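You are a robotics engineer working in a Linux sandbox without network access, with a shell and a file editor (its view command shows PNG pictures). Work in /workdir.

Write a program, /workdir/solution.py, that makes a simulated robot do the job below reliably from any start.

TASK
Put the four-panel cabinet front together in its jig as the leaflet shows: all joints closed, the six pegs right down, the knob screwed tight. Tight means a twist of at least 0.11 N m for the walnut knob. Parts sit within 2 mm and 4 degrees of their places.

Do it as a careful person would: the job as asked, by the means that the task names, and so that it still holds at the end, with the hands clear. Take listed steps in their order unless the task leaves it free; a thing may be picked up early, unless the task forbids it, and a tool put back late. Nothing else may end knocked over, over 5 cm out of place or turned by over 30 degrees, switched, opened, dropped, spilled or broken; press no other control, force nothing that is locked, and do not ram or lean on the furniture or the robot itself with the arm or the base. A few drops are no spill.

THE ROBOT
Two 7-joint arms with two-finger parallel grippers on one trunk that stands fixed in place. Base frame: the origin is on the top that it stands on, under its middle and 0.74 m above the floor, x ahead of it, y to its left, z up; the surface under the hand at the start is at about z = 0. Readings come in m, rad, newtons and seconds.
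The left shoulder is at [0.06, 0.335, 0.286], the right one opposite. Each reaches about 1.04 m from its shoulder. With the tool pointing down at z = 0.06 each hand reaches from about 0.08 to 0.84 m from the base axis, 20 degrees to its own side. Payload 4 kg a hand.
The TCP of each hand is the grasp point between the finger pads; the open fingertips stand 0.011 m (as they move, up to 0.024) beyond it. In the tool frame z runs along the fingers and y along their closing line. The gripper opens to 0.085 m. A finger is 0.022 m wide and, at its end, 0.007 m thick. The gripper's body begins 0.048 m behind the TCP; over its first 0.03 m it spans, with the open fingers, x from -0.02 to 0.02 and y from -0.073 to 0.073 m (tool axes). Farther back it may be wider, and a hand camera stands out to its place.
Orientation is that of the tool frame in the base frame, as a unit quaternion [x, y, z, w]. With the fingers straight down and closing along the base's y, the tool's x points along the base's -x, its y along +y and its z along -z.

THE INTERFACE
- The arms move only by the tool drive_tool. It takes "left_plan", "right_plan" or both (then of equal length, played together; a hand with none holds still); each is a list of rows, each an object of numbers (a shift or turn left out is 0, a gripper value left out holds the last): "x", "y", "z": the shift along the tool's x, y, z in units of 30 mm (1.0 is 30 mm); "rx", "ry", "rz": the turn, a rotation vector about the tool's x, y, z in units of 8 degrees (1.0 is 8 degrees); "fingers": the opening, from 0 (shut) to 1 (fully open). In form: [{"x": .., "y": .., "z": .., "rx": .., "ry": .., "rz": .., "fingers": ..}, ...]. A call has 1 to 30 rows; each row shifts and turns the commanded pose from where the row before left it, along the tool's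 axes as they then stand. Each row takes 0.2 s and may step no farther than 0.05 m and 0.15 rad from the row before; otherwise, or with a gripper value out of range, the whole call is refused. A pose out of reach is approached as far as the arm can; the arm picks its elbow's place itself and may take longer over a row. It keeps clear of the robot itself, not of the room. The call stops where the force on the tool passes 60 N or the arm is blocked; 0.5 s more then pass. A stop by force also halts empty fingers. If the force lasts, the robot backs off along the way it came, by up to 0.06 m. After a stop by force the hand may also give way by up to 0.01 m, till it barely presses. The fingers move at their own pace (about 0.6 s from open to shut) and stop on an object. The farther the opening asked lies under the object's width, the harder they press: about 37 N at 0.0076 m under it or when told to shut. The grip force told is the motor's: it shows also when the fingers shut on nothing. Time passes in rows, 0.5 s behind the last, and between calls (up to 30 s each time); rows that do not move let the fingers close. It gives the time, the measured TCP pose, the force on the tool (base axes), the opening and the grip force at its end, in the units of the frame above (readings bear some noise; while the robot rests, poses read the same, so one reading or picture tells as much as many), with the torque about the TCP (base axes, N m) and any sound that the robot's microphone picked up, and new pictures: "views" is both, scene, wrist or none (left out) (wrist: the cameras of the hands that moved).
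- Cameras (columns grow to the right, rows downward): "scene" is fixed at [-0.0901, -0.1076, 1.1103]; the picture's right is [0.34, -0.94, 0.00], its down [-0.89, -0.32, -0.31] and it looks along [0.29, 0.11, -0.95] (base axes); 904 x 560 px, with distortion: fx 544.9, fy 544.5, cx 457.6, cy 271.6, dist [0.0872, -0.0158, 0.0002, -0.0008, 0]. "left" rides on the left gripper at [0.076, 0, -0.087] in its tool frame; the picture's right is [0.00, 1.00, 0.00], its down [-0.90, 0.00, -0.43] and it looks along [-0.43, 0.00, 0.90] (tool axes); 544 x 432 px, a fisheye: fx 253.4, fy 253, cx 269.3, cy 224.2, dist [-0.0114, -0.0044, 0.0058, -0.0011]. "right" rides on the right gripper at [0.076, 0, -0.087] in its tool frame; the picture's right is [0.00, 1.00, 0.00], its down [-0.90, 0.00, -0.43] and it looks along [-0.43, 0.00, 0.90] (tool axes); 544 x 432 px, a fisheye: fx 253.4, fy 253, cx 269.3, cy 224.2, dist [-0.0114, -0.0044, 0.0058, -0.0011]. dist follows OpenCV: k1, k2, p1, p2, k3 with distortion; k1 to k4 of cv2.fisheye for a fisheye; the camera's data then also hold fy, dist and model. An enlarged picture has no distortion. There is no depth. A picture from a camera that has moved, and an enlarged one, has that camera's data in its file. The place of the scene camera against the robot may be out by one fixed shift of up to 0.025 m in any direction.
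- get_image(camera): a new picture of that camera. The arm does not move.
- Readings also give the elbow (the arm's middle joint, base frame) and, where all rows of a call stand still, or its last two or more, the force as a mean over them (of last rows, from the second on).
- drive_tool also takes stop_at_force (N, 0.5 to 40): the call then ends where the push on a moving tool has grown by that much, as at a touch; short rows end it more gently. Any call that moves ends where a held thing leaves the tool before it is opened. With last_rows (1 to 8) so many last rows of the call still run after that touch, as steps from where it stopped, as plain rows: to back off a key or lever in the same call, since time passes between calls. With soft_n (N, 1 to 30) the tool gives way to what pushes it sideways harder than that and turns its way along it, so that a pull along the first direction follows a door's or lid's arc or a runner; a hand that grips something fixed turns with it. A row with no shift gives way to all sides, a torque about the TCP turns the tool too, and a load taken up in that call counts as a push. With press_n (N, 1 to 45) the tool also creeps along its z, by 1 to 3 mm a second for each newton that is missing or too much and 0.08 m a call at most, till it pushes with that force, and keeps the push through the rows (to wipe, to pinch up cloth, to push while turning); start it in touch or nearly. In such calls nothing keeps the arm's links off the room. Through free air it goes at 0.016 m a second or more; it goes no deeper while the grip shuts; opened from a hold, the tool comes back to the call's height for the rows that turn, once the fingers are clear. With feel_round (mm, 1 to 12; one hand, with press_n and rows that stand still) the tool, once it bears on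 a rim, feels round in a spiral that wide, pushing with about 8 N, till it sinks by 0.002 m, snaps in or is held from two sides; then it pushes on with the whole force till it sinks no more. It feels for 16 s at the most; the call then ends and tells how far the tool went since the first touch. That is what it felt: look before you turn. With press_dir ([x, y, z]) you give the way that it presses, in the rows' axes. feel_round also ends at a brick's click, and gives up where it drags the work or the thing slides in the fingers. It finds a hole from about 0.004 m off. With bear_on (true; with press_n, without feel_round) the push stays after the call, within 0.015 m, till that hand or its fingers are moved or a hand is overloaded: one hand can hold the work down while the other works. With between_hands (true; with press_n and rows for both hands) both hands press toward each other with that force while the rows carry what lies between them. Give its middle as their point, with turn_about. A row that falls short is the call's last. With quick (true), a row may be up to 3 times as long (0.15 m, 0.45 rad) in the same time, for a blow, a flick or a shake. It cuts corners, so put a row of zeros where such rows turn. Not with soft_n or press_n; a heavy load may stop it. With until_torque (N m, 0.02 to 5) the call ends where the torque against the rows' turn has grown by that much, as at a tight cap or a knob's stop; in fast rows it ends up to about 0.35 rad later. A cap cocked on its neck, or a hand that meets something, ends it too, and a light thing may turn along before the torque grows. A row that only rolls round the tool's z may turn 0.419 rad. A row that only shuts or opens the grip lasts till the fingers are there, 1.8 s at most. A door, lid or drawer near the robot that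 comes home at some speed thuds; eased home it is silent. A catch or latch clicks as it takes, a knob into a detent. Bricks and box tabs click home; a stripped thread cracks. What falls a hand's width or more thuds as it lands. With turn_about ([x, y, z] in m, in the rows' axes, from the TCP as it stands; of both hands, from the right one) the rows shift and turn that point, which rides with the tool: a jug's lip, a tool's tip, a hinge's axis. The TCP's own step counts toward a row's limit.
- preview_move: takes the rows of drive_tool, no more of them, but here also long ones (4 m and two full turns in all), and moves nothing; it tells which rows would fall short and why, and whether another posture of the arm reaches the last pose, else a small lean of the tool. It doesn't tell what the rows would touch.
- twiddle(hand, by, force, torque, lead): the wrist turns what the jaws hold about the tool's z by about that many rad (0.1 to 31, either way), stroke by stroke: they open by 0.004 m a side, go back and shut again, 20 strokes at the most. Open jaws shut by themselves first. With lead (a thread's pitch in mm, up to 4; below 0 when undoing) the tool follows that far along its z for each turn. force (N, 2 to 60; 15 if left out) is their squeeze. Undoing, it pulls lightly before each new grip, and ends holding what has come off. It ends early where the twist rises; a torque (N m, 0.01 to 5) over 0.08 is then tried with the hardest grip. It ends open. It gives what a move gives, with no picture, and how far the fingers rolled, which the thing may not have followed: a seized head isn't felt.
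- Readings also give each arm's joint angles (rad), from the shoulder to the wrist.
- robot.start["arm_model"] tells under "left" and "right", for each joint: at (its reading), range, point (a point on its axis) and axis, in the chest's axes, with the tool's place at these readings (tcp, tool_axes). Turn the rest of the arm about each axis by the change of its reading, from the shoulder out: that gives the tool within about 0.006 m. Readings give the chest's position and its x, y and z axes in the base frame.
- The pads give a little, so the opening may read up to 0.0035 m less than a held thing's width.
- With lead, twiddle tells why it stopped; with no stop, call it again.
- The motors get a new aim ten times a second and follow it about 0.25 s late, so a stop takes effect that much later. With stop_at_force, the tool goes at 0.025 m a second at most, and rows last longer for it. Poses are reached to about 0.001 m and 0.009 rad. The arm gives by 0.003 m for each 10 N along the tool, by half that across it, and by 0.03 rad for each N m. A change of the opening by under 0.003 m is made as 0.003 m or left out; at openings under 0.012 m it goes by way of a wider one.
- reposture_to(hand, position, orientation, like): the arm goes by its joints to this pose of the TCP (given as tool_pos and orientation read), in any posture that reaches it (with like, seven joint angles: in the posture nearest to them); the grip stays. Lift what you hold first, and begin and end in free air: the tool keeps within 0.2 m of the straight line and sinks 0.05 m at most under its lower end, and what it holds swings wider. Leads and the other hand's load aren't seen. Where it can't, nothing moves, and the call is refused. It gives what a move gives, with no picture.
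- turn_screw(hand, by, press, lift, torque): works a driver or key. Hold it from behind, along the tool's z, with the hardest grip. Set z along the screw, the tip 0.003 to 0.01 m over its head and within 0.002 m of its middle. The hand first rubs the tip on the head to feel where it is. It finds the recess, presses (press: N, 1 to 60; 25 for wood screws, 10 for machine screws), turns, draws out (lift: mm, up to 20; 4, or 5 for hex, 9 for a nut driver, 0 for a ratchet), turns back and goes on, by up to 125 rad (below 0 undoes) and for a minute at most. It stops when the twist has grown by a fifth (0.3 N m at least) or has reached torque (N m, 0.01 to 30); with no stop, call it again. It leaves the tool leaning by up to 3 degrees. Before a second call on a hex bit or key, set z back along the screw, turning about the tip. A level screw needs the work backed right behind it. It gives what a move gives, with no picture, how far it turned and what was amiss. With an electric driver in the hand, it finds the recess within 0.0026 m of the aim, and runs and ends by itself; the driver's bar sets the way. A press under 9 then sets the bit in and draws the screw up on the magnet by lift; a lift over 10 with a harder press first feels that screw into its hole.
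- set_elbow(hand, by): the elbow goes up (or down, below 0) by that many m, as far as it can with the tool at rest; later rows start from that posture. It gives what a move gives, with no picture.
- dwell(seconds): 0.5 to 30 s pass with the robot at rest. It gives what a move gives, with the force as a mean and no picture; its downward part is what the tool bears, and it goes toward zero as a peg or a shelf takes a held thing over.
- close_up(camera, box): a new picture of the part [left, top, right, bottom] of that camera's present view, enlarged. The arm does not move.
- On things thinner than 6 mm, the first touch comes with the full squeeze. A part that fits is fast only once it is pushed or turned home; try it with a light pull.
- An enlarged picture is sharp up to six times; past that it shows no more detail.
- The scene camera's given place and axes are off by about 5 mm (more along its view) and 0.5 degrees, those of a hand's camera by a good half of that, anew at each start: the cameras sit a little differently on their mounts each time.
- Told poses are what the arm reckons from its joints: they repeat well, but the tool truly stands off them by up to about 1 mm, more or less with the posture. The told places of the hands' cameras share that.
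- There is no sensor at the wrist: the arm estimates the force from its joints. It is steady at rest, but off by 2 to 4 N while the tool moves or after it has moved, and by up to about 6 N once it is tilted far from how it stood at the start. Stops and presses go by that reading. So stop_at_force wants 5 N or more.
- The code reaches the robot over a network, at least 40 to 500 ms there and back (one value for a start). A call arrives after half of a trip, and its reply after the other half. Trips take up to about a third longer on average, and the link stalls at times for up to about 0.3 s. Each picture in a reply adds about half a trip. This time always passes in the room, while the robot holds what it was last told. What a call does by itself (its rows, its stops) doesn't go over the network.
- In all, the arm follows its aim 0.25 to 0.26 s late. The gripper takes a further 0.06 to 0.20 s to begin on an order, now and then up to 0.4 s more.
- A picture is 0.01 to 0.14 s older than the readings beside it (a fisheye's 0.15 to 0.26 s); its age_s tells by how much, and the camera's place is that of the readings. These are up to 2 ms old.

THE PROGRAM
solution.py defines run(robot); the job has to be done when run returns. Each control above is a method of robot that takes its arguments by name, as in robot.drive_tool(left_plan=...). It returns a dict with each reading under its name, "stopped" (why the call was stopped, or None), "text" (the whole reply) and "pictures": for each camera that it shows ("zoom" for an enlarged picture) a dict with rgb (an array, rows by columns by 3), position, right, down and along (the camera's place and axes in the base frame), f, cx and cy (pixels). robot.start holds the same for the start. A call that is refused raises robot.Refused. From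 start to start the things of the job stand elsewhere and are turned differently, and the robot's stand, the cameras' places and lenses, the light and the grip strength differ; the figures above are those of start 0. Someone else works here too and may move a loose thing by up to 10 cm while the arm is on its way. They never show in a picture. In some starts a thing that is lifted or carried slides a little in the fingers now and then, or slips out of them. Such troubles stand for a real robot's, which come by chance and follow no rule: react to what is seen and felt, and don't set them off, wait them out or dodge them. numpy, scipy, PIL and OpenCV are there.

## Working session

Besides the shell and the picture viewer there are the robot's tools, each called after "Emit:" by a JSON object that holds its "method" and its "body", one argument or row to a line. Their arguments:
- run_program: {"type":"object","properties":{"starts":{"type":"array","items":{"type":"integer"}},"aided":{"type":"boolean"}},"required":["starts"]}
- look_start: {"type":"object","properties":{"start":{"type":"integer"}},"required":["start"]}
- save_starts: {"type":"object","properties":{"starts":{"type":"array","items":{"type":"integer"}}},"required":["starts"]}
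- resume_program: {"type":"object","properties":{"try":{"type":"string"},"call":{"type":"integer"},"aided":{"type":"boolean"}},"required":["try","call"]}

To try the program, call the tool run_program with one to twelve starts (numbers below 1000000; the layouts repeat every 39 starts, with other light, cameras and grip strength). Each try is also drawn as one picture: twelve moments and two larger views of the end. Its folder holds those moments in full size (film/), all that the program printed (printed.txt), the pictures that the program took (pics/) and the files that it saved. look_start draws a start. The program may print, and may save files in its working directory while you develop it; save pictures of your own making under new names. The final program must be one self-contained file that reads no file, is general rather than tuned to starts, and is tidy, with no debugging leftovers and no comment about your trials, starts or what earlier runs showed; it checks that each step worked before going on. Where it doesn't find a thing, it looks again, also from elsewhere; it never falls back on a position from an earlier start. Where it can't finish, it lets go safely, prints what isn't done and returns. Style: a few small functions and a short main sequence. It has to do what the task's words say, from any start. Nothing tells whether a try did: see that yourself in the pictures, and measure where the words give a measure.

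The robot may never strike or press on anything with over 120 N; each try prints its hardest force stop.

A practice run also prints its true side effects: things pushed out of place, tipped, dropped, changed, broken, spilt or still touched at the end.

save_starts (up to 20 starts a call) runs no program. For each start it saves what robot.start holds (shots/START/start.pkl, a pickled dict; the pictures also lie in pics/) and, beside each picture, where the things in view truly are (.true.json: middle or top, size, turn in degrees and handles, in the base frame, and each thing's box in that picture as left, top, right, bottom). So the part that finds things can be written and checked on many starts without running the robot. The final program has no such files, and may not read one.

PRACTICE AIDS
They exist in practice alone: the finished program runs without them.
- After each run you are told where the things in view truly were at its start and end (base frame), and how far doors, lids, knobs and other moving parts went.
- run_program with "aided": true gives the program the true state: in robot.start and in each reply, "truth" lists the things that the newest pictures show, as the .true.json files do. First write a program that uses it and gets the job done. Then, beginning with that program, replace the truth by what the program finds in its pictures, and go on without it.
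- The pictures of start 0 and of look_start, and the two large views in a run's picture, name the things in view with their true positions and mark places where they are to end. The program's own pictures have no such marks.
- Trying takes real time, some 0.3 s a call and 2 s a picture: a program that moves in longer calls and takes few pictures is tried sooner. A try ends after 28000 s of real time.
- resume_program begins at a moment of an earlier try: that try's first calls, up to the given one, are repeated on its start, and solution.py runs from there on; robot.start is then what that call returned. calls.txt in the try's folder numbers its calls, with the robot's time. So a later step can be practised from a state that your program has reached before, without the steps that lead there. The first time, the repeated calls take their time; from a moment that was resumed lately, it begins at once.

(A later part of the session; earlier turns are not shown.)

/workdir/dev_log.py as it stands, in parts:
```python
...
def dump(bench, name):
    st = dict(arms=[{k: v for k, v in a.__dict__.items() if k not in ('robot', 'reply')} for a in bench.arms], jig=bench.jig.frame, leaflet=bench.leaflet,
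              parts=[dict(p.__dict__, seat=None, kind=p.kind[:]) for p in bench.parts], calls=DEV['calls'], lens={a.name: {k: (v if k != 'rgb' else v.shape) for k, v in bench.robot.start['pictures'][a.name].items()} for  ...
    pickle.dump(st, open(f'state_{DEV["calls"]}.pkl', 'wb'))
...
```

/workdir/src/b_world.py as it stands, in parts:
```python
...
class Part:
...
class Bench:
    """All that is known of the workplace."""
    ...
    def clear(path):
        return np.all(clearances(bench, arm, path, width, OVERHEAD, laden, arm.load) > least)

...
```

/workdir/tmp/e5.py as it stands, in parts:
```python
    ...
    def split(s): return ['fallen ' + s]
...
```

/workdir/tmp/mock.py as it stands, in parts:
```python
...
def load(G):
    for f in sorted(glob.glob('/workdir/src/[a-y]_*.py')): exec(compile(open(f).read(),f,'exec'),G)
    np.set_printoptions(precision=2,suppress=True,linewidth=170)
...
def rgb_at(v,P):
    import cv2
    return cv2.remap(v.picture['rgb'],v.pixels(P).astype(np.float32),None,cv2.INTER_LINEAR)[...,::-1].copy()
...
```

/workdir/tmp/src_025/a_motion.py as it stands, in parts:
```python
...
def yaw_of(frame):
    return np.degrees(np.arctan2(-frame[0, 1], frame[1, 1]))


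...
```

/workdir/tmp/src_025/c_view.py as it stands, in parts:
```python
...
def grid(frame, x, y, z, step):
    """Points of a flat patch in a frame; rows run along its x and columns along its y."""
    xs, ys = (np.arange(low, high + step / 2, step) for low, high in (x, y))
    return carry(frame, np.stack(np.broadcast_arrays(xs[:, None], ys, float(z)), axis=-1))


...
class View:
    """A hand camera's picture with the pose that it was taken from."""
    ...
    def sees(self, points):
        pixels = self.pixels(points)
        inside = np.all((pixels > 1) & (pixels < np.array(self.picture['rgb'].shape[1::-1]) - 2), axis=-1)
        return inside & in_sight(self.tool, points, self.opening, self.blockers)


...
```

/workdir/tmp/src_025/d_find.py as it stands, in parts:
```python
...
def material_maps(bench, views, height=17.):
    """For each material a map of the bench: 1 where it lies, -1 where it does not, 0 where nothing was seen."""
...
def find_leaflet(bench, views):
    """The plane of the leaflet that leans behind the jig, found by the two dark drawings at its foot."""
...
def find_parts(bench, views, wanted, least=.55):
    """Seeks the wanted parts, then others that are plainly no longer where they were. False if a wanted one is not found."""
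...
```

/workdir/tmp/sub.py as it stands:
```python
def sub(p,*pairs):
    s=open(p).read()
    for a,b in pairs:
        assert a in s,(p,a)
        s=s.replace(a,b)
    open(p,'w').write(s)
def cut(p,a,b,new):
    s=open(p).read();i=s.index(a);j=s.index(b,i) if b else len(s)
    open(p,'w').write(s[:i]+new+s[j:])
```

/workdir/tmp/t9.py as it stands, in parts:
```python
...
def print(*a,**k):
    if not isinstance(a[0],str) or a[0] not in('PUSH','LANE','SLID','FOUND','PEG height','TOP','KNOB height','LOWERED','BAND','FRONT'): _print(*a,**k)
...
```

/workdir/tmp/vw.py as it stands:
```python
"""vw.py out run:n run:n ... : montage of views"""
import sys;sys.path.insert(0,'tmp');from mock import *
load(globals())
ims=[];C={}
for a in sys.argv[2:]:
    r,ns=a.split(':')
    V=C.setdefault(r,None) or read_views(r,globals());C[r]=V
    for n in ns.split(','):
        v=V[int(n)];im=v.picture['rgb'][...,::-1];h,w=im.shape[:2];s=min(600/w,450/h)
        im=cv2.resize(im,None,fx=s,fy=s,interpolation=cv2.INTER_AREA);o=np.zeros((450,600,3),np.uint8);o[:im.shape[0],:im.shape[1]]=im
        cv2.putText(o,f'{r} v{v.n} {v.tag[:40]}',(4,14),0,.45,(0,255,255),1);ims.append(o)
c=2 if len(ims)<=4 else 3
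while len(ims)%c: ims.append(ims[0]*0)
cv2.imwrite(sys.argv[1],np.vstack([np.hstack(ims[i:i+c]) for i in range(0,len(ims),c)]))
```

View /workdir/tmp/a.jpg

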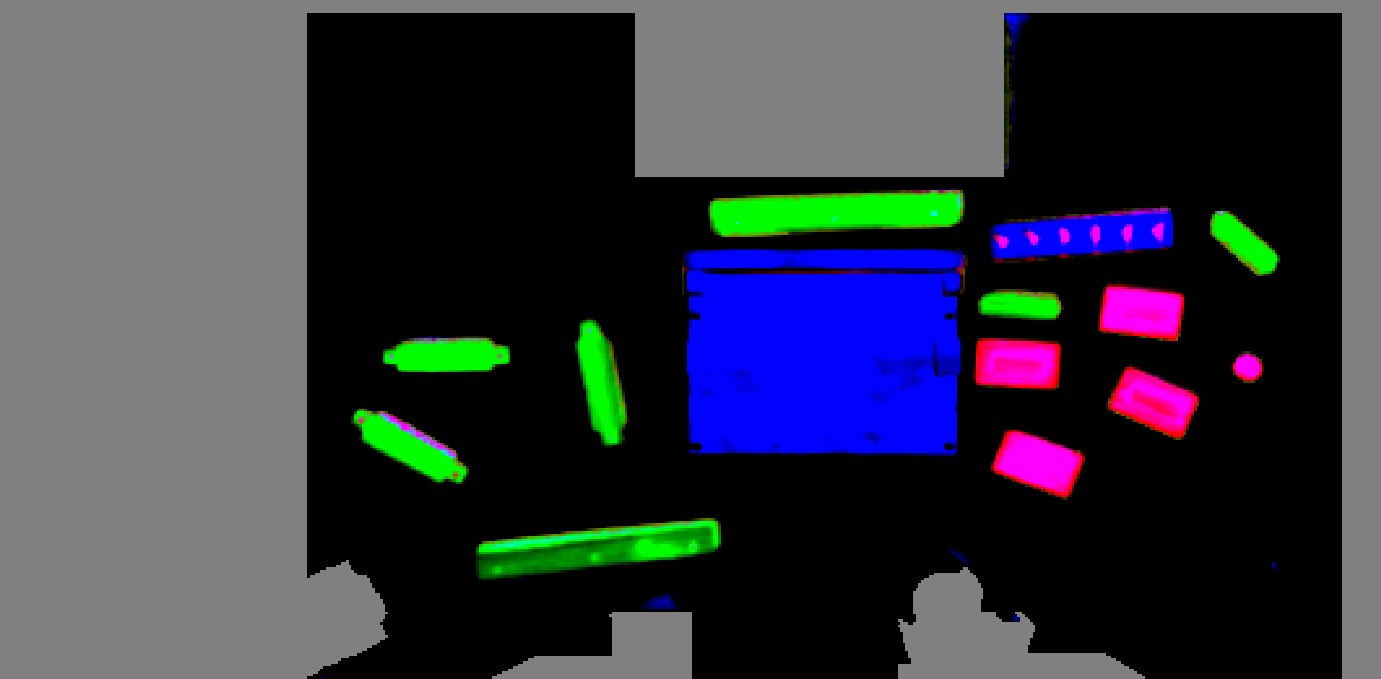

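View /workdir/tmp/b.jpg

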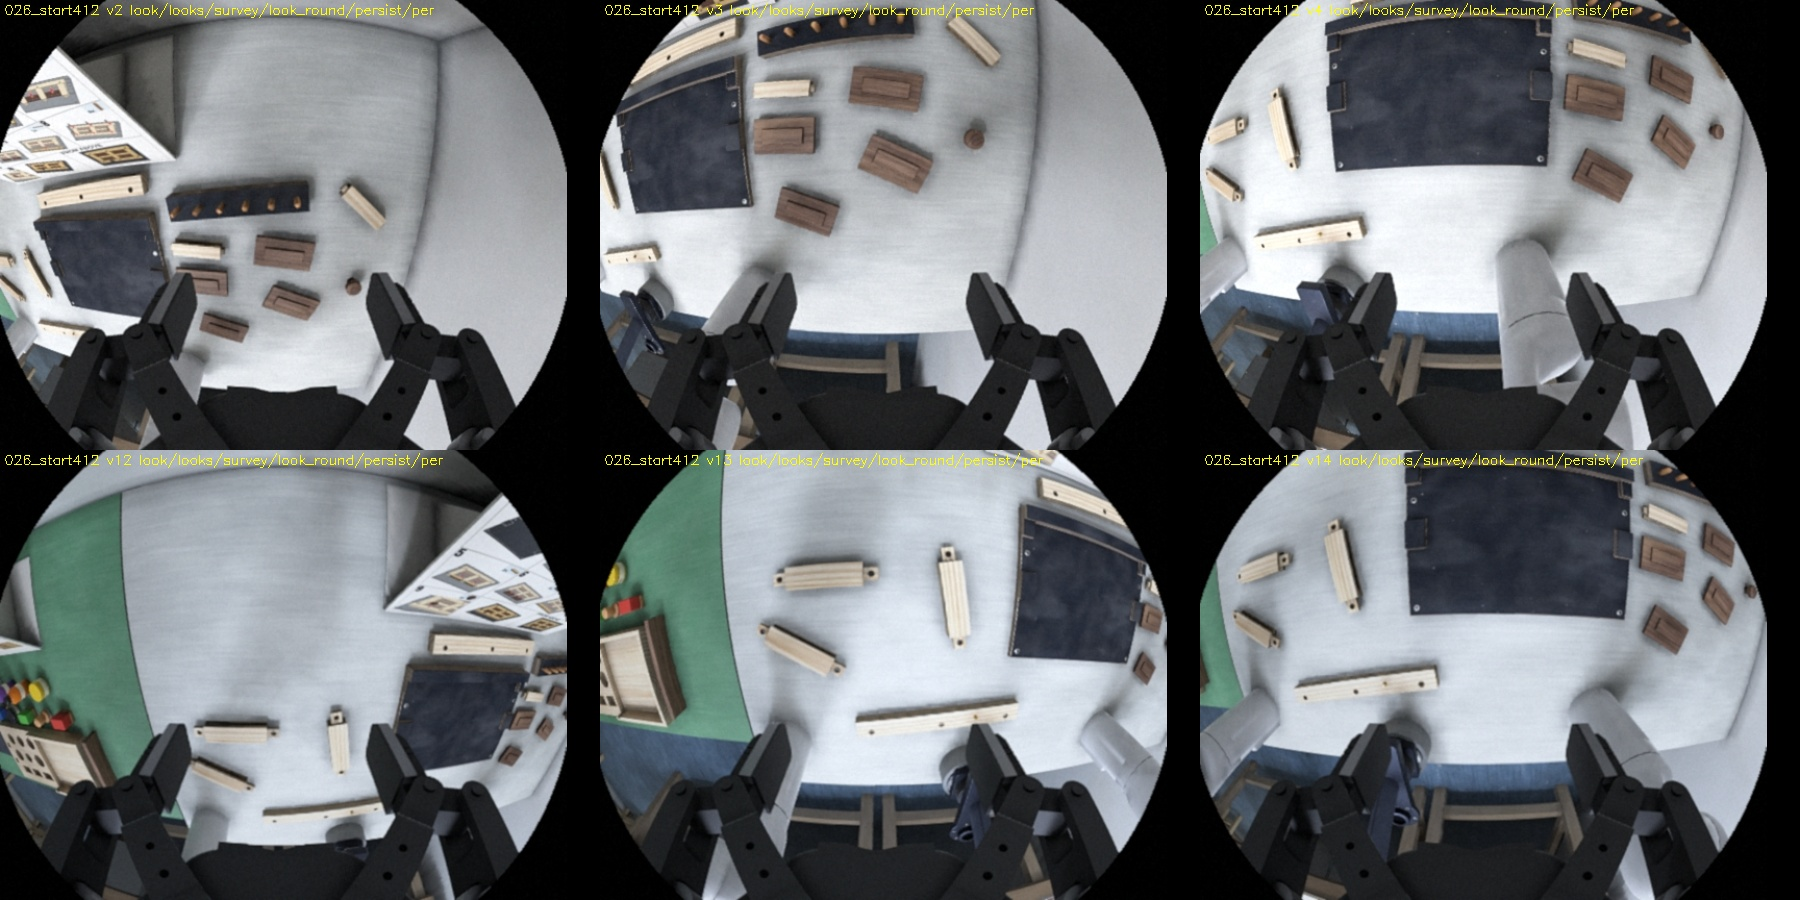

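```bash
cd /workdir && ls runs | cut -d_ -f1 | sort | uniq -c | tr '\n' ' '; du -sh runs; df -h . | tail -1; cat > tmp/t51.py <<'E'
import sys;sys.path.insert(0,'tmp');from mock import *
import types,os
load(globals())
def first_views(run):
    out=[];f=open(f'/workdir/runs/{run}/views.pkl','rb')
    while True:
        try: r=pickle.load(f)
        except EOFError: return None
        v=View.__new__(View);v.__dict__.update(r);v.arm=types.SimpleNamespace(name=r['arm'],tint=r.get('tint',0));out.append(v)
        if 'look_down_on' in v.tag or len(out)>27: return out
if __name__=='__main__':
  D={}
  for d in sorted(glob.glob('runs/*_start*')):
    run=os.path.basename(d)
    if int(run[:3])<12 or not os.path.exists(d+'/views.pkl'): continue
    V=first_views(run)
    if not V or not any('survey' in v.tag and 'look_round' in v.tag for v in V): continue
    s=run.split('start')[1]
    vs=[v for v in V if 'survey' in v.tag][:6]
    mounts={v.arm.name:inv(v.tool)@v.camera for v in V}
    D[s]=(vs,V[-1].jig,V[-1].leaflet)
  print(len(D))
  pickle.dump({s:([{k:(x if k!='arm' else x.name) for k,x in v.__dict__.items() if k not in('parts',)} for v in vs],j,l) for s,(vs,j,l) in D.items()},open('tmp/surveys.pkl','wb'))
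E
python3 tmp/t51.py; ls -la tmp/surveys.pkl
```

```text
      1 003       1 004       1 005       1 006       4 007       1 008       4 009       1 010       2 011       8 012      12 013      12 014      10 015      12 016      12 017       3 018      10 019      12 020       1 021       1 022       1 023       1 024      12 025      12 026 13G	runs
/dev/vda        252G   15G   68G  18% /
78
-rw-r--r-- 1 agent agent 332409795 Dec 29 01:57 tmp/surveys.pkl
```

```bash
cd /workdir && cat > tmp/t52.py <<'E'
import sys;sys.path.insert(0,'tmp');from mock import *
import types,os
load(globals())
D=pickle.load(open('tmp/surveys.pkl','rb'))
keys=sorted(D,key=int)[int(sys.argv[1])::2]
_bm=best_match;S=[]
def best_match(H,kind):
    s,f=_bm(H,kind);S.append((kind,s));return s,f
for s in keys:
    rs,j,l=D[s];vs=[]
    for r in rs:
        v=View.__new__(View);v.__dict__.update(r);v.arm=types.SimpleNamespace(name=r['arm'],tint=0);vs.append(v)
    b=Bench(None,[],Part('jig',j),l,[])
    counts = {'stile': 2, 'rail': 3, 'muntin': 2, 'panel': 4, 'rack': 1, 'knob': 1}
    b.parts = [Part(kind) for kind, count in counts.items() for _ in range(count)]+[Part(k) for k in('muntin','knob')]
    S.clear();find_parts(b,vs,b.parts,-1)
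    print(s,' '.join(f'{k[:4]} {min(x for kk,x in S[:13] if kk==k):.2f}' for k in counts),'| false',' '.join(f'{x:.2f}' for k,x in S[13:]),flush=True)
E
(python3 tmp/t52.py 0 > tmp/o1.txt & python3 tmp/t52.py 1 > tmp/o2.txt; wait); cat tmp/o1.txt tmp/o2.txt | sort -k3 -n | head -20; for c in 5 7 9 11 13; do cat tmp/o1.txt tmp/o2.txt | sort -k$c -n | head -3; echo; done; for c in 16 17; do cat tmp/o1.txt tmp/o2.txt | sort -k$c -n | tail -4; echo; done
```

```text
412 stil 0.52 rail 0.82 munt 0.81 pane 0.94 rack 0.92 knob 0.94 | false 0.31 0.39
2 stil 0.57 rail 0.82 munt 0.89 pane 0.95 rack 0.96 knob 0.98 | false 0.28 0.26
221 stil 0.64 rail 0.87 munt 0.89 pane 0.92 rack 0.89 knob 0.96 | false 0.31 0.42
406 stil 0.64 rail 0.77 munt 0.87 pane 0.87 rack 0.93 knob 0.93 | false 0.31 0.35
409 stil 0.64 rail 0.88 munt 0.56 pane 0.95 rack 0.91 knob 0.97 | false 0.28 0.35
10 stil 0.66 rail 0.83 munt 0.79 pane 0.90 rack 0.82 knob 0.96 | false 0.31 0.52
47 stil 0.66 rail 0.84 munt 0.87 pane 0.94 rack 0.94 knob 0.93 | false 0.29 0.38
18 stil 0.67 rail 0.85 munt 0.83 pane 0.94 rack 0.88 knob 0.94 | false 0.31 0.45
82 stil 0.67 rail 0.82 munt 0.84 pane 0.91 rack 0.95 knob 0.95 | false 0.30 0.34
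23 stil 0.70 rail 0.86 munt 0.72 pane 0.87 rack 0.83 knob 0.93 | false 0.31 0.42
344 stil 0.70 rail 0.84 munt 0.89 pane 0.92 rack 0.96 knob 0.95 | false 0.30 0.38
36 stil 0.70 rail 0.83 munt 0.82 pane 0.90 rack 0.78 knob 0.92 | false 0.53 0.47
62 stil 0.70 rail 0.77 munt 0.84 pane 0.90 rack 0.86 knob 0.96 | false 0.31 0.40
71 stil 0.70 rail 0.81 munt 0.89 pane 0.94 rack 0.93 knob 0.95 | false 0.30 0.45
75 stil 0.70 rail 0.89 munt 0.88 pane 0.96 rack 0.81 knob 0.98 | false 0.31 0.52
231 stil 0.71 rail 0.88 munt 0.83 pane 0.92 rack 0.81 knob 0.94 | false 0.44 0.57
251 stil 0.71 rail 0.86 munt 0.72 pane 0.95 rack 0.83 knob 0.93 | false 0.29 0.46
43 stil 0.71 rail 0.71 munt 0.86 pane 0.91 rack 0.94 knob 0.94 | false 0.30 0.34
7 stil 0.71 rail 0.78 munt 0.88 pane 0.94 rack 0.77 knob 0.96 | false 0.31 0.50
104 stil 0.72 rail 0.86 munt 0.90 pane 0.94 rack 0.89 knob 0.97 | false 0.31 0.40
321 stil 0.79 rail 0.68 munt 0.86 pane 0.96 rack 0.91 knob 0.94 | false 0.30 0.38
43 stil 0.71 rail 0.71 munt 0.86 pane 0.91 rack 0.94 knob 0.94 | false 0.30 0.34
339 stil 0.78 rail 0.75 munt 0.85 pane 0.95 rack 0.90 knob 0.91 | false 0.31 0.38

409 stil 0.64 rail 0.88 munt 0.56 pane 0.95 rack 0.91 knob 0.97 | false 0.28 0.35
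112 stil 0.76 rail 0.84 munt 0.69 pane 0.89 rack 0.86 knob 0.91 | false 0.30 0.44
23 stil 0.70 rail 0.86 munt 0.72 pane 0.87 rack 0.83 knob 0.93 | false 0.31 0.42

23 stil 0.70 rail 0.86 munt 0.72 pane 0.87 rack 0.83 knob 0.93 | false 0.31 0.42
4 stil 0.81 rail 0.88 munt 0.85 pane 0.87 rack 0.93 knob 0.97 | false 0.30 0.34
406 stil 0.64 rail 0.77 munt 0.87 pane 0.87 rack 0.93 knob 0.93 | false 0.31 0.35

134 stil 0.84 rail 0.88 munt 0.81 pane 0.95 rack 0.76 knob 0.98 | false 0.30 0.44
85 stil 0.83 rail 0.87 munt 0.84 pane 0.94 rack 0.76 knob 0.96 | false 0.31 0.51
241 stil 0.81 rail 0.88 munt 0.92 pane 0.95 rack 0.77 knob 0.98 | false 0.31 0.52

49 stil 0.72 rail 0.82 munt 0.87 pane 0.94 rack 0.83 knob 0.90 | false 0.31 0.52
112 stil 0.76 rail 0.84 munt 0.69 pane 0.89 rack 0.86 knob 0.91 | false 0.30 0.44
201 stil 0.82 rail 0.87 munt 0.90 pane 0.93 rack 0.95 knob 0.91 | false 0.31 0.42

22 stil 0.75 rail 0.76 munt 0.84 pane 0.95 rack 0.89 knob 0.95 | false 0.46 0.40
36 stil 0.70 rail 0.83 munt 0.82 pane 0.90 rack 0.78 knob 0.92 | false 0.53 0.47
345 stil 0.74 rail 0.84 munt 0.81 pane 0.96 rack 0.93 knob 0.95 | false 0.78 0.53
340 stil 0.81 rail 0.84 munt 0.92 pane 0.92 rack 0.91 knob 0.94 | false 0.81 0.38

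49 stil 0.72 rail 0.82 munt 0.87 pane 0.94 rack 0.83 knob 0.90 | false 0.31 0.52
75 stil 0.70 rail 0.89 munt 0.88 pane 0.96 rack 0.81 knob 0.98 | false 0.31 0.52
345 stil 0.74 rail 0.84 munt 0.81 pane 0.96 rack 0.93 knob 0.95 | false 0.78 0.53
231 stil 0.71 rail 0.88 munt 0.83 pane 0.92 rack 0.81 knob 0.94 | false 0.44 0.57
```

```bash
cd /workdir && cat > tmp/t53.py <<'E'
import sys;sys.path.insert(0,'tmp');from mock import *
import types,os
load(globals())
D=pickle.load(open('tmp/surveys.pkl','rb'))
def get(s):
    rs,j,l=D[s];vs=[]
    for r in rs:
        v=View.__new__(View);v.__dict__.update(r);v.arm=types.SimpleNamespace(name=r['arm'],tint=0);vs.append(v)
    return Bench(None,[],Part('jig',j),l,[]),vs
if __name__=='__main__':
  ims=[]
  for s in sys.argv[1:]:
    b,vs=get(s);M=material_maps(b,vs)
    ims.append(cv2.resize((np.dstack([M['dark'],M['pine'],M['walnut']])*127+128)[::-1,::-1],None,fx=1.7,fy=1.7,interpolation=0))
  cv2.imwrite('tmp/a.jpg',np.vstack([np.hstack(ims[i:i+2]) for i in range(0,len(ims),2)]).astype(np.uint8))
E
python3 tmp/t53.py 340 345 409 2 36 231
```

```text
(no output)
```

View /workdir/tmp/a.jpg

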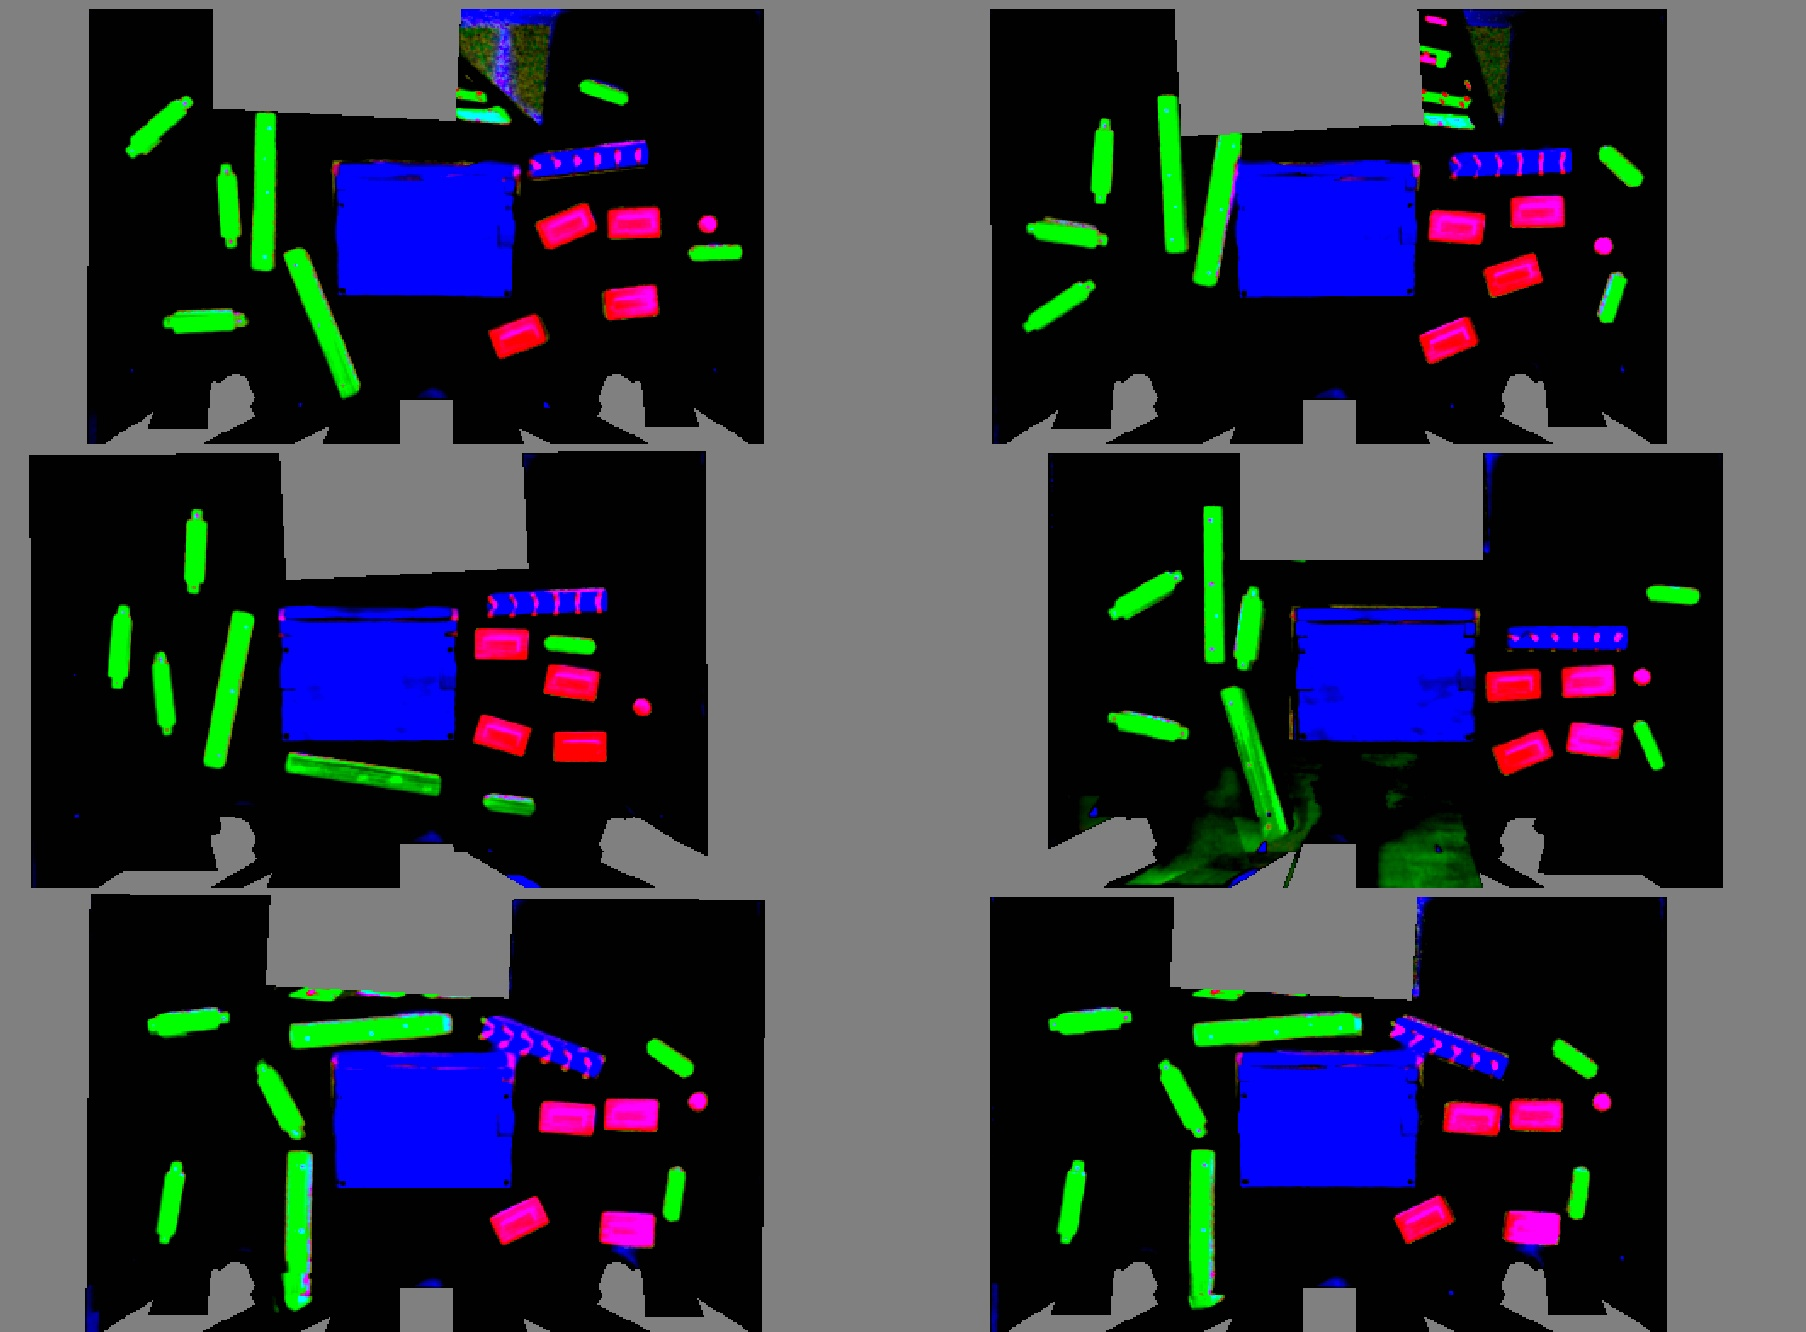

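```bash
cd /workdir && cat > tmp/t54.py <<'E'
import sys;sys.path.insert(0,'tmp');from t53 import *
for s in sorted(D,key=lambda s:(int(s)%39,int(s))):
    b,vs=get(s);old=inv(b.jig.frame)@b.leaflet
    t=time.time();new=inv(b.jig.frame)@find_leaflet(b,vs)
    print(int(s)%39,s,'old',old[:2,3].round(),round(yaw_of(old)),'new',new[:2,3].round(),round(yaw_of(new)),'  <<<<'*bool(norm((new-old)[:2,3])>25))
E
python3 tmp/t54.py
```

```text
0 0 old [223. -39.] 1 new [226. -32.] 0 
0 312 old [219. -41.] 0 new [226. -40.] 0 
1 1 old [232. -58.] -3 new [226. -60.] 0 
1 40 old [221. -54.] 1 new [226. -60.] 0 
2 2 old [230.  42.] 0 new [234.  32.] 0 
2 236 old [231.  42.] -2 new [234.  42.] 0 
3 3 old [218. -85.] 3 new [218. -82.] 6 
4 4 old [232.  12.] 1 new [234.  42.] 0   <<<<
4 43 old [234.   9.] 0 new [234.  42.] -3   <<<<
4 82 old [241.   9.] 0 new [ 234. -130.] 0   <<<<
5 5 old [214. -30.] 0 new [226. 132.] -3   <<<<
5 317 old [220. -33.] -3 new [218. -28.] 0 
6 6 old [205. -91.] 3 new [226.  92.] -6   <<<<
6 123 old [209. -94.] 0 new [226. 112.] -9   <<<<
6 201 old [208. -87.] 0 new [226. 102.] -9   <<<<
7 7 old [233. -22.] 3 new [250. 152.] -3   <<<<
7 85 old [229. -24.] 3 new [250. 152.] -3   <<<<
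7 241 old [237. -23.] 0 new [250. 152.] -6   <<<<
8 47 old [222. -11.] 6 new [226.   0.] 3 
9 9 old [222.  46.] 3 new [226.  42.] 3 
9 321 old [225.  52.] 0 new [226.  50.] 3 
9 399 old [225.  44.] 0 new [226.  60.] 3 
10 10 old [221.  96.] 0 new [218. 100.] 3 
10 49 old [219.  92.] 0 new [226.  90.] 0 
10 88 old [219.  98.] 0 new [226. 100.] 0 
11 50 old [230. -25.] 0 new [234. -28.] 0 
11 206 old [222. -33.] 3 new [234. -28.] 0 
12 246 old [230. -64.] -3 new [234. -60.] -3 
12 402 old [227. -61.] -3 new [234. -70.] 0 
13 13 old [223. -37.] 4 new [226. -40.] 3 
14 14 old [220.  31.] 3 new [226.  30.] 0 
14 53 old [225.  32.] 0 new [226.  30.] 0 
15 93 old [228.   9.] 6 new [250. 172.] -6   <<<<
15 405 old [226.   6.] 3 new [234. 172.] 3   <<<<
16 16 old [229.  -2.] 3 new [242. 162.] -3   <<<<
16 211 old [238.   9.] 0 new [234. 162.] 0   <<<<
16 406 old [233.   6.] 3 new [234. 182.] 0   <<<<
17 56 old [217. -89.] 0 new [218. -90.] 0 
17 134 old [211. -93.] 0 new [218. -90.] 0 
17 251 old [ 210. -100.] 3 new [218. -90.] 0 
18 18 old [230. -14.] -3 new [234. -12.] -3 
18 57 old [222. -23.] 0 new [234. -20.] -3 
18 408 old [227. -22.] -3 new [234. -20.] -3 
19 97 old [205. -65.] 0 new [226. 132.] -9   <<<<
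19 409 old [205. -71.] 3 new [226. 122.] -9   <<<<
20 59 old [238.  11.] 0 new [242. 192.] 0   <<<<
21 216 old [217.  -3.] 0 new [234. 162.] -6   <<<<
21 411 old [214.   7.] 0 new [234. 162.] -6   <<<<
22 22 old [240.   4.] -3 new [226.   0.] 0 
22 256 old [233.   4.] 0 new [218. 178.] -9   <<<<
22 412 old [230.   5.] 0 new [218. 198.] -9   <<<<
23 23 old [226.  -6.] 0 new [226. -10.] 0 
23 62 old [219.  -7.] 3 new [226. -10.] 0 
24 24 old [222. -91.] 3 new [234. -90.] 3 
25 337 old [221.  77.] -3 new [226.  82.] -3 
26 65 old [235. -55.] -3 new [226. -60.] 0 
26 104 old [224. -67.] 0 new [234. -60.] -3 
26 221 old [234. -54.] -3 new [234. -60.] -3 
27 339 old [219. -62.] -3 new [226. -50.] -3 
28 340 old [233. 161.] -3 new [226.  20.] -3   <<<<
29 68 old [241.  75.] 0 new [242. 112.] -3   <<<<
29 146 old [240.  80.] 0 new [234. 208.] 6   <<<<
30 30 old [239. -84.] 2 new [234. -88.] 0 
30 69 old [230. -88.] 6 new [ 242. -102.] 0 
30 342 old [238. -87.] 3 new [ 242. -102.] 0 
31 226 old [237. -43.] -3 new [234. -40.] 3 
31 421 old [225. -47.] 3 new [234. -42.] 3 
32 71 old [206. -55.] -3 new [226. 152.] 9   <<<<
32 344 old [209. -56.] 0 new [226. 162.] -9   <<<<
33 345 old [206.  45.] 3 new [218.  50.] 0 
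34 112 old [235. -48.] -2 new [242.  -8.] -3   <<<<
35 347 old [225.  46.] 0 new [226.  48.] 0 
36 36 old [251.  70.] -2 new [242. -82.] 3   <<<<
36 75 old [243.  63.] -3 new [ 242. -122.] -9   <<<<
36 231 old [249.  66.] -3 new [234. -92.] -3   <<<<
37 349 old [206. -31.] 0 new [226. 180.] 9   <<<<
38 155 old [213. -85.] 6 new [226. -88.] 6 
38 350 old [210. -82.] 6 new [226. -82.] 6 
```

```bash
cd /workdir && ls runs/025_start345 runs/025_start345/pics | head -30; ls shots | wc -l; python3 tmp/vw.py tmp/b.jpg 025_start340:0,1,2 025_start345:0,1,2
```

```text
runs/025_start345:
calls.txt
film
film.png
pics
printed.txt
solution.py
state_0.pkl
state_106.pkl
state_124.pkl
state_146.pkl
state_171.pkl
state_197.pkl
state_221.pkl
state_246.pkl
state_272.pkl
state_298.pkl
state_323.pkl
state_341.pkl
state_358.pkl
state_376.pkl
state_394.pkl
state_411.pkl
state_428.pkl
state_451.pkl
state_50.pkl
state_88.pkl
views.pkl

runs/025_start345/pics:
39
```

View /workdir/tmp/b.jpg

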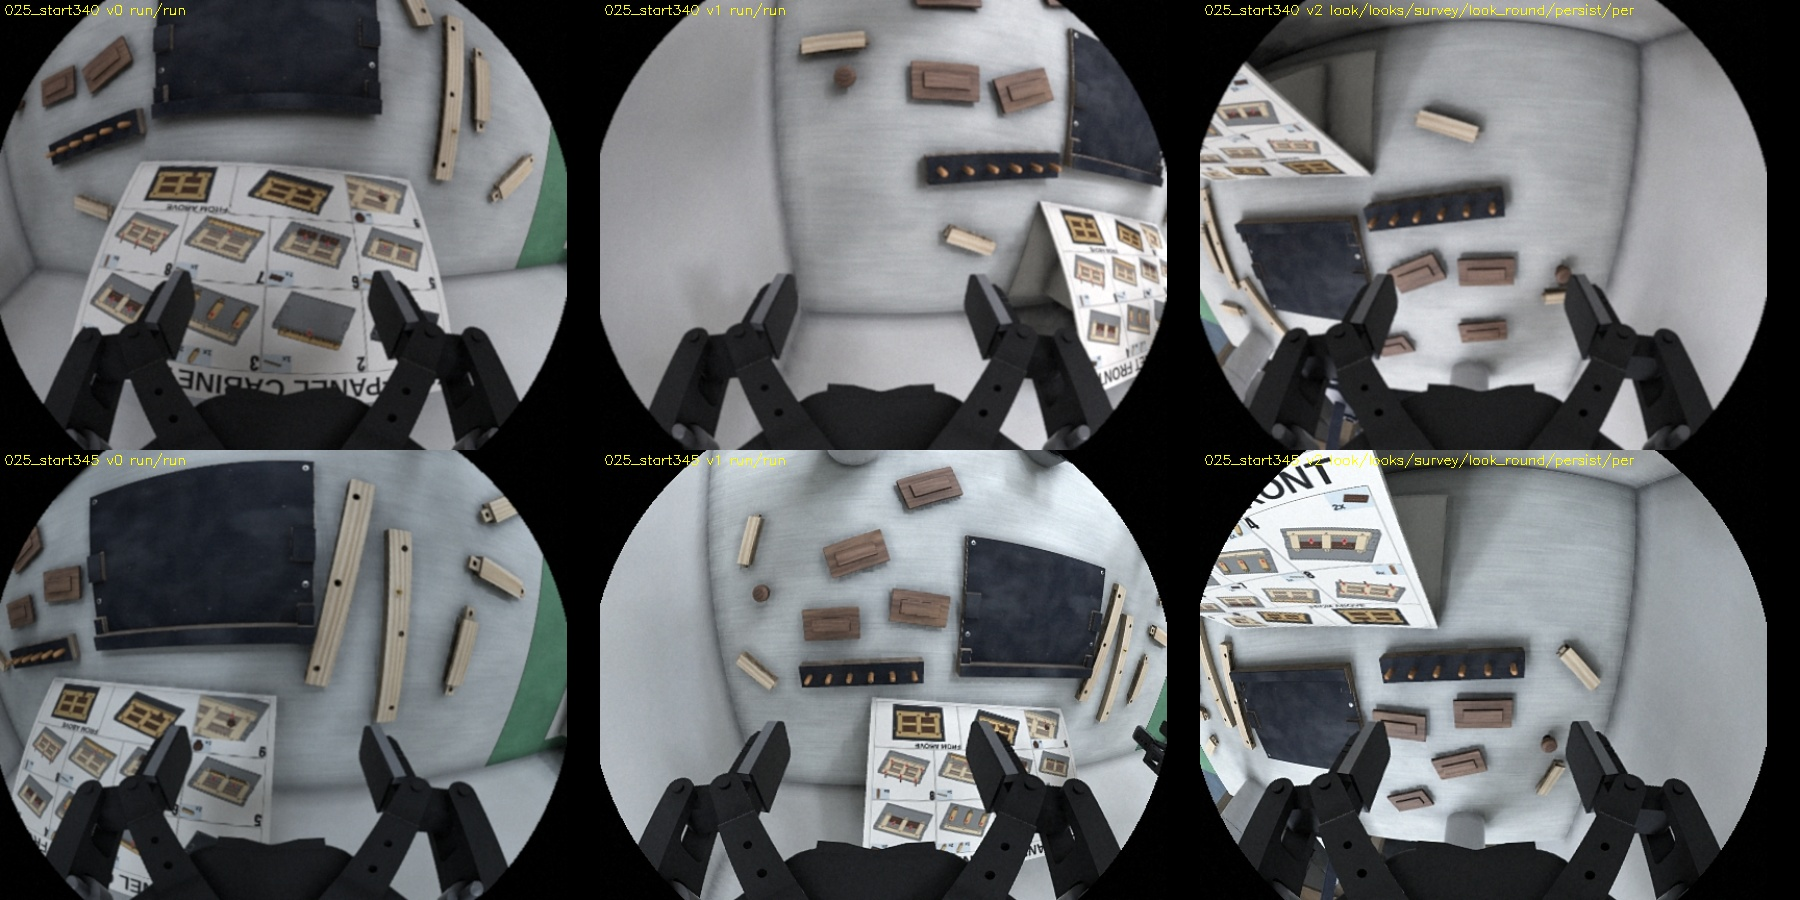

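```bash
cd /workdir && cat > tmp/t55.py <<'E'
import sys;sys.path.insert(0,'tmp');from t51 import *
D={}
for d in sorted(glob.glob('runs/*_start*')):
    run=os.path.basename(d)
    if int(run[:3])<12 or not os.path.exists(d+'/views.pkl'): continue
    V=first_views(run)
    if not V or V[0].tag!='run/run' or V[0].jig is not None: continue
    D[run.split('start')[1]]=([{k:(x if k!='arm' else x.name) for k,x in v.__dict__.items() if k not in('parts',)} for v in V[:2]],V[2].jig,V[2].leaflet)
print(len(D));pickle.dump(D,open('tmp/firsts.pkl','wb'))
E
python3 tmp/t55.py; cat > tmp/t56.py <<'E'
import sys;sys.path.insert(0,'tmp');from mock import *
import types,os
load(globals())
D=pickle.load(open('tmp/firsts.pkl','rb'))
def get(s):
    rs,j,l=D[s];vs=[]
    for r in rs:
        v=View.__new__(View);v.__dict__.update(r);v.arm=types.SimpleNamespace(name=r['arm'],tint=0);vs.append(v)
    return Bench(None,[],Part('jig',j),l,[]),vs
if __name__=='__main__':
  tot=0;w=1e-9
  for s in D:
    if s in('340','345'):continue
    b,vs=get(s);P=grid(b.leaflet,(-30,300),(-260,260),0,1.)
    for v in vs:
        m=v.sees(P)[...,None]*1.;tot=tot+m*rgb_at(v,P);w=w+m
  im=cv2.resize((tot/w)[::-1,::-1].astype(np.uint8),None,fx=3,fy=3)
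  for y in range(-250,251,50): cv2.putText(im,str(y),(3*(260-y)-10,985),0,.5,(0,0,255),1);cv2.line(im,(3*(260-y),960),(3*(260-y),900),(0,0,255))
  for x in range(0,301,25): cv2.putText(im,'- '+str(x),(0,3*(300-x)+5),0,.5,(0,0,255),1)
  cv2.imwrite('tmp/a.jpg',im)
E
python3 tmp/t56.py
```

```text
76Traceback (most recent call last):
  File "/workdir/tmp/t56.py", line 14, in <module>
    b,vs=get(s);P=grid(b.leaflet,(-30,300),(-260,260),0,1.)
                  ~~~~^^^^^^^^^^^^^^^^^^^^^^^^^^^^^^^^^^^^^
  File "/workdir/src/c_view.py", line 11, in grid
    return carry(frame, np.stack(np.broadcast_arrays(xs[:, None], ys, float(z)), axis=-1))
  File "/workdir/src/a_motion.py", line 58, in carry
    return np.asarray(points, float) @ frame[:3, :3].T + frame[:3, 3]
                                       ~~~~~^^^^^^^^
TypeError: 'NoneType' object is not subscriptable
```

View /workdir/tmp/a.jpg

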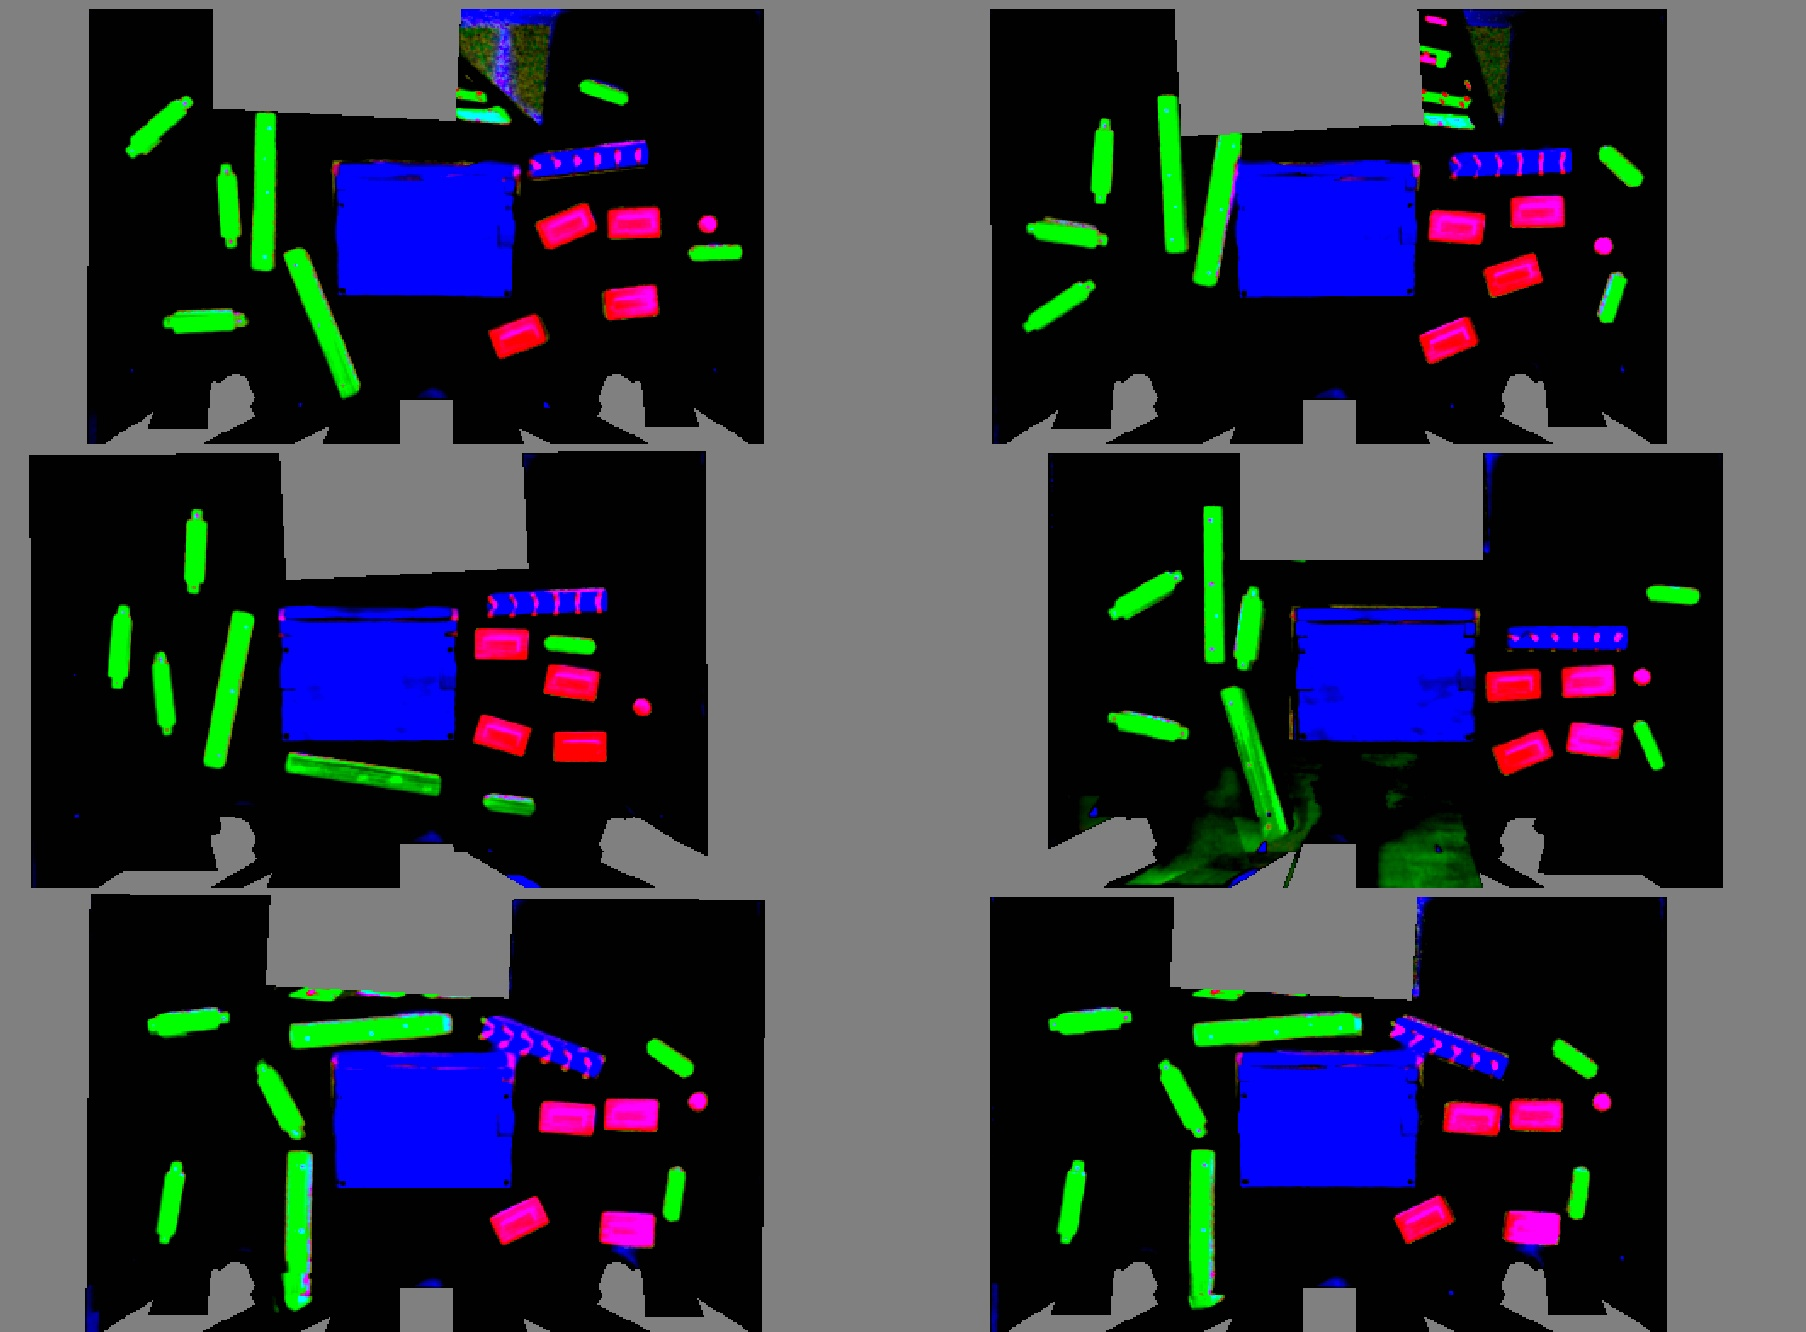

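```bash
cd /workdir && python3 - <<'E'
import sys; sys.path.insert(0,'tmp')
from sub import *
sub('tmp/t55.py',("for v in V[:2]],V[2].jig,V[2].leaflet)","for v in V if v.leaflet is None],*next((v.jig,v.leaflet) for v in V if v.leaflet is not None))"))
E
python3 tmp/t55.py; python3 tmp/t56.py
```

```text
76
```

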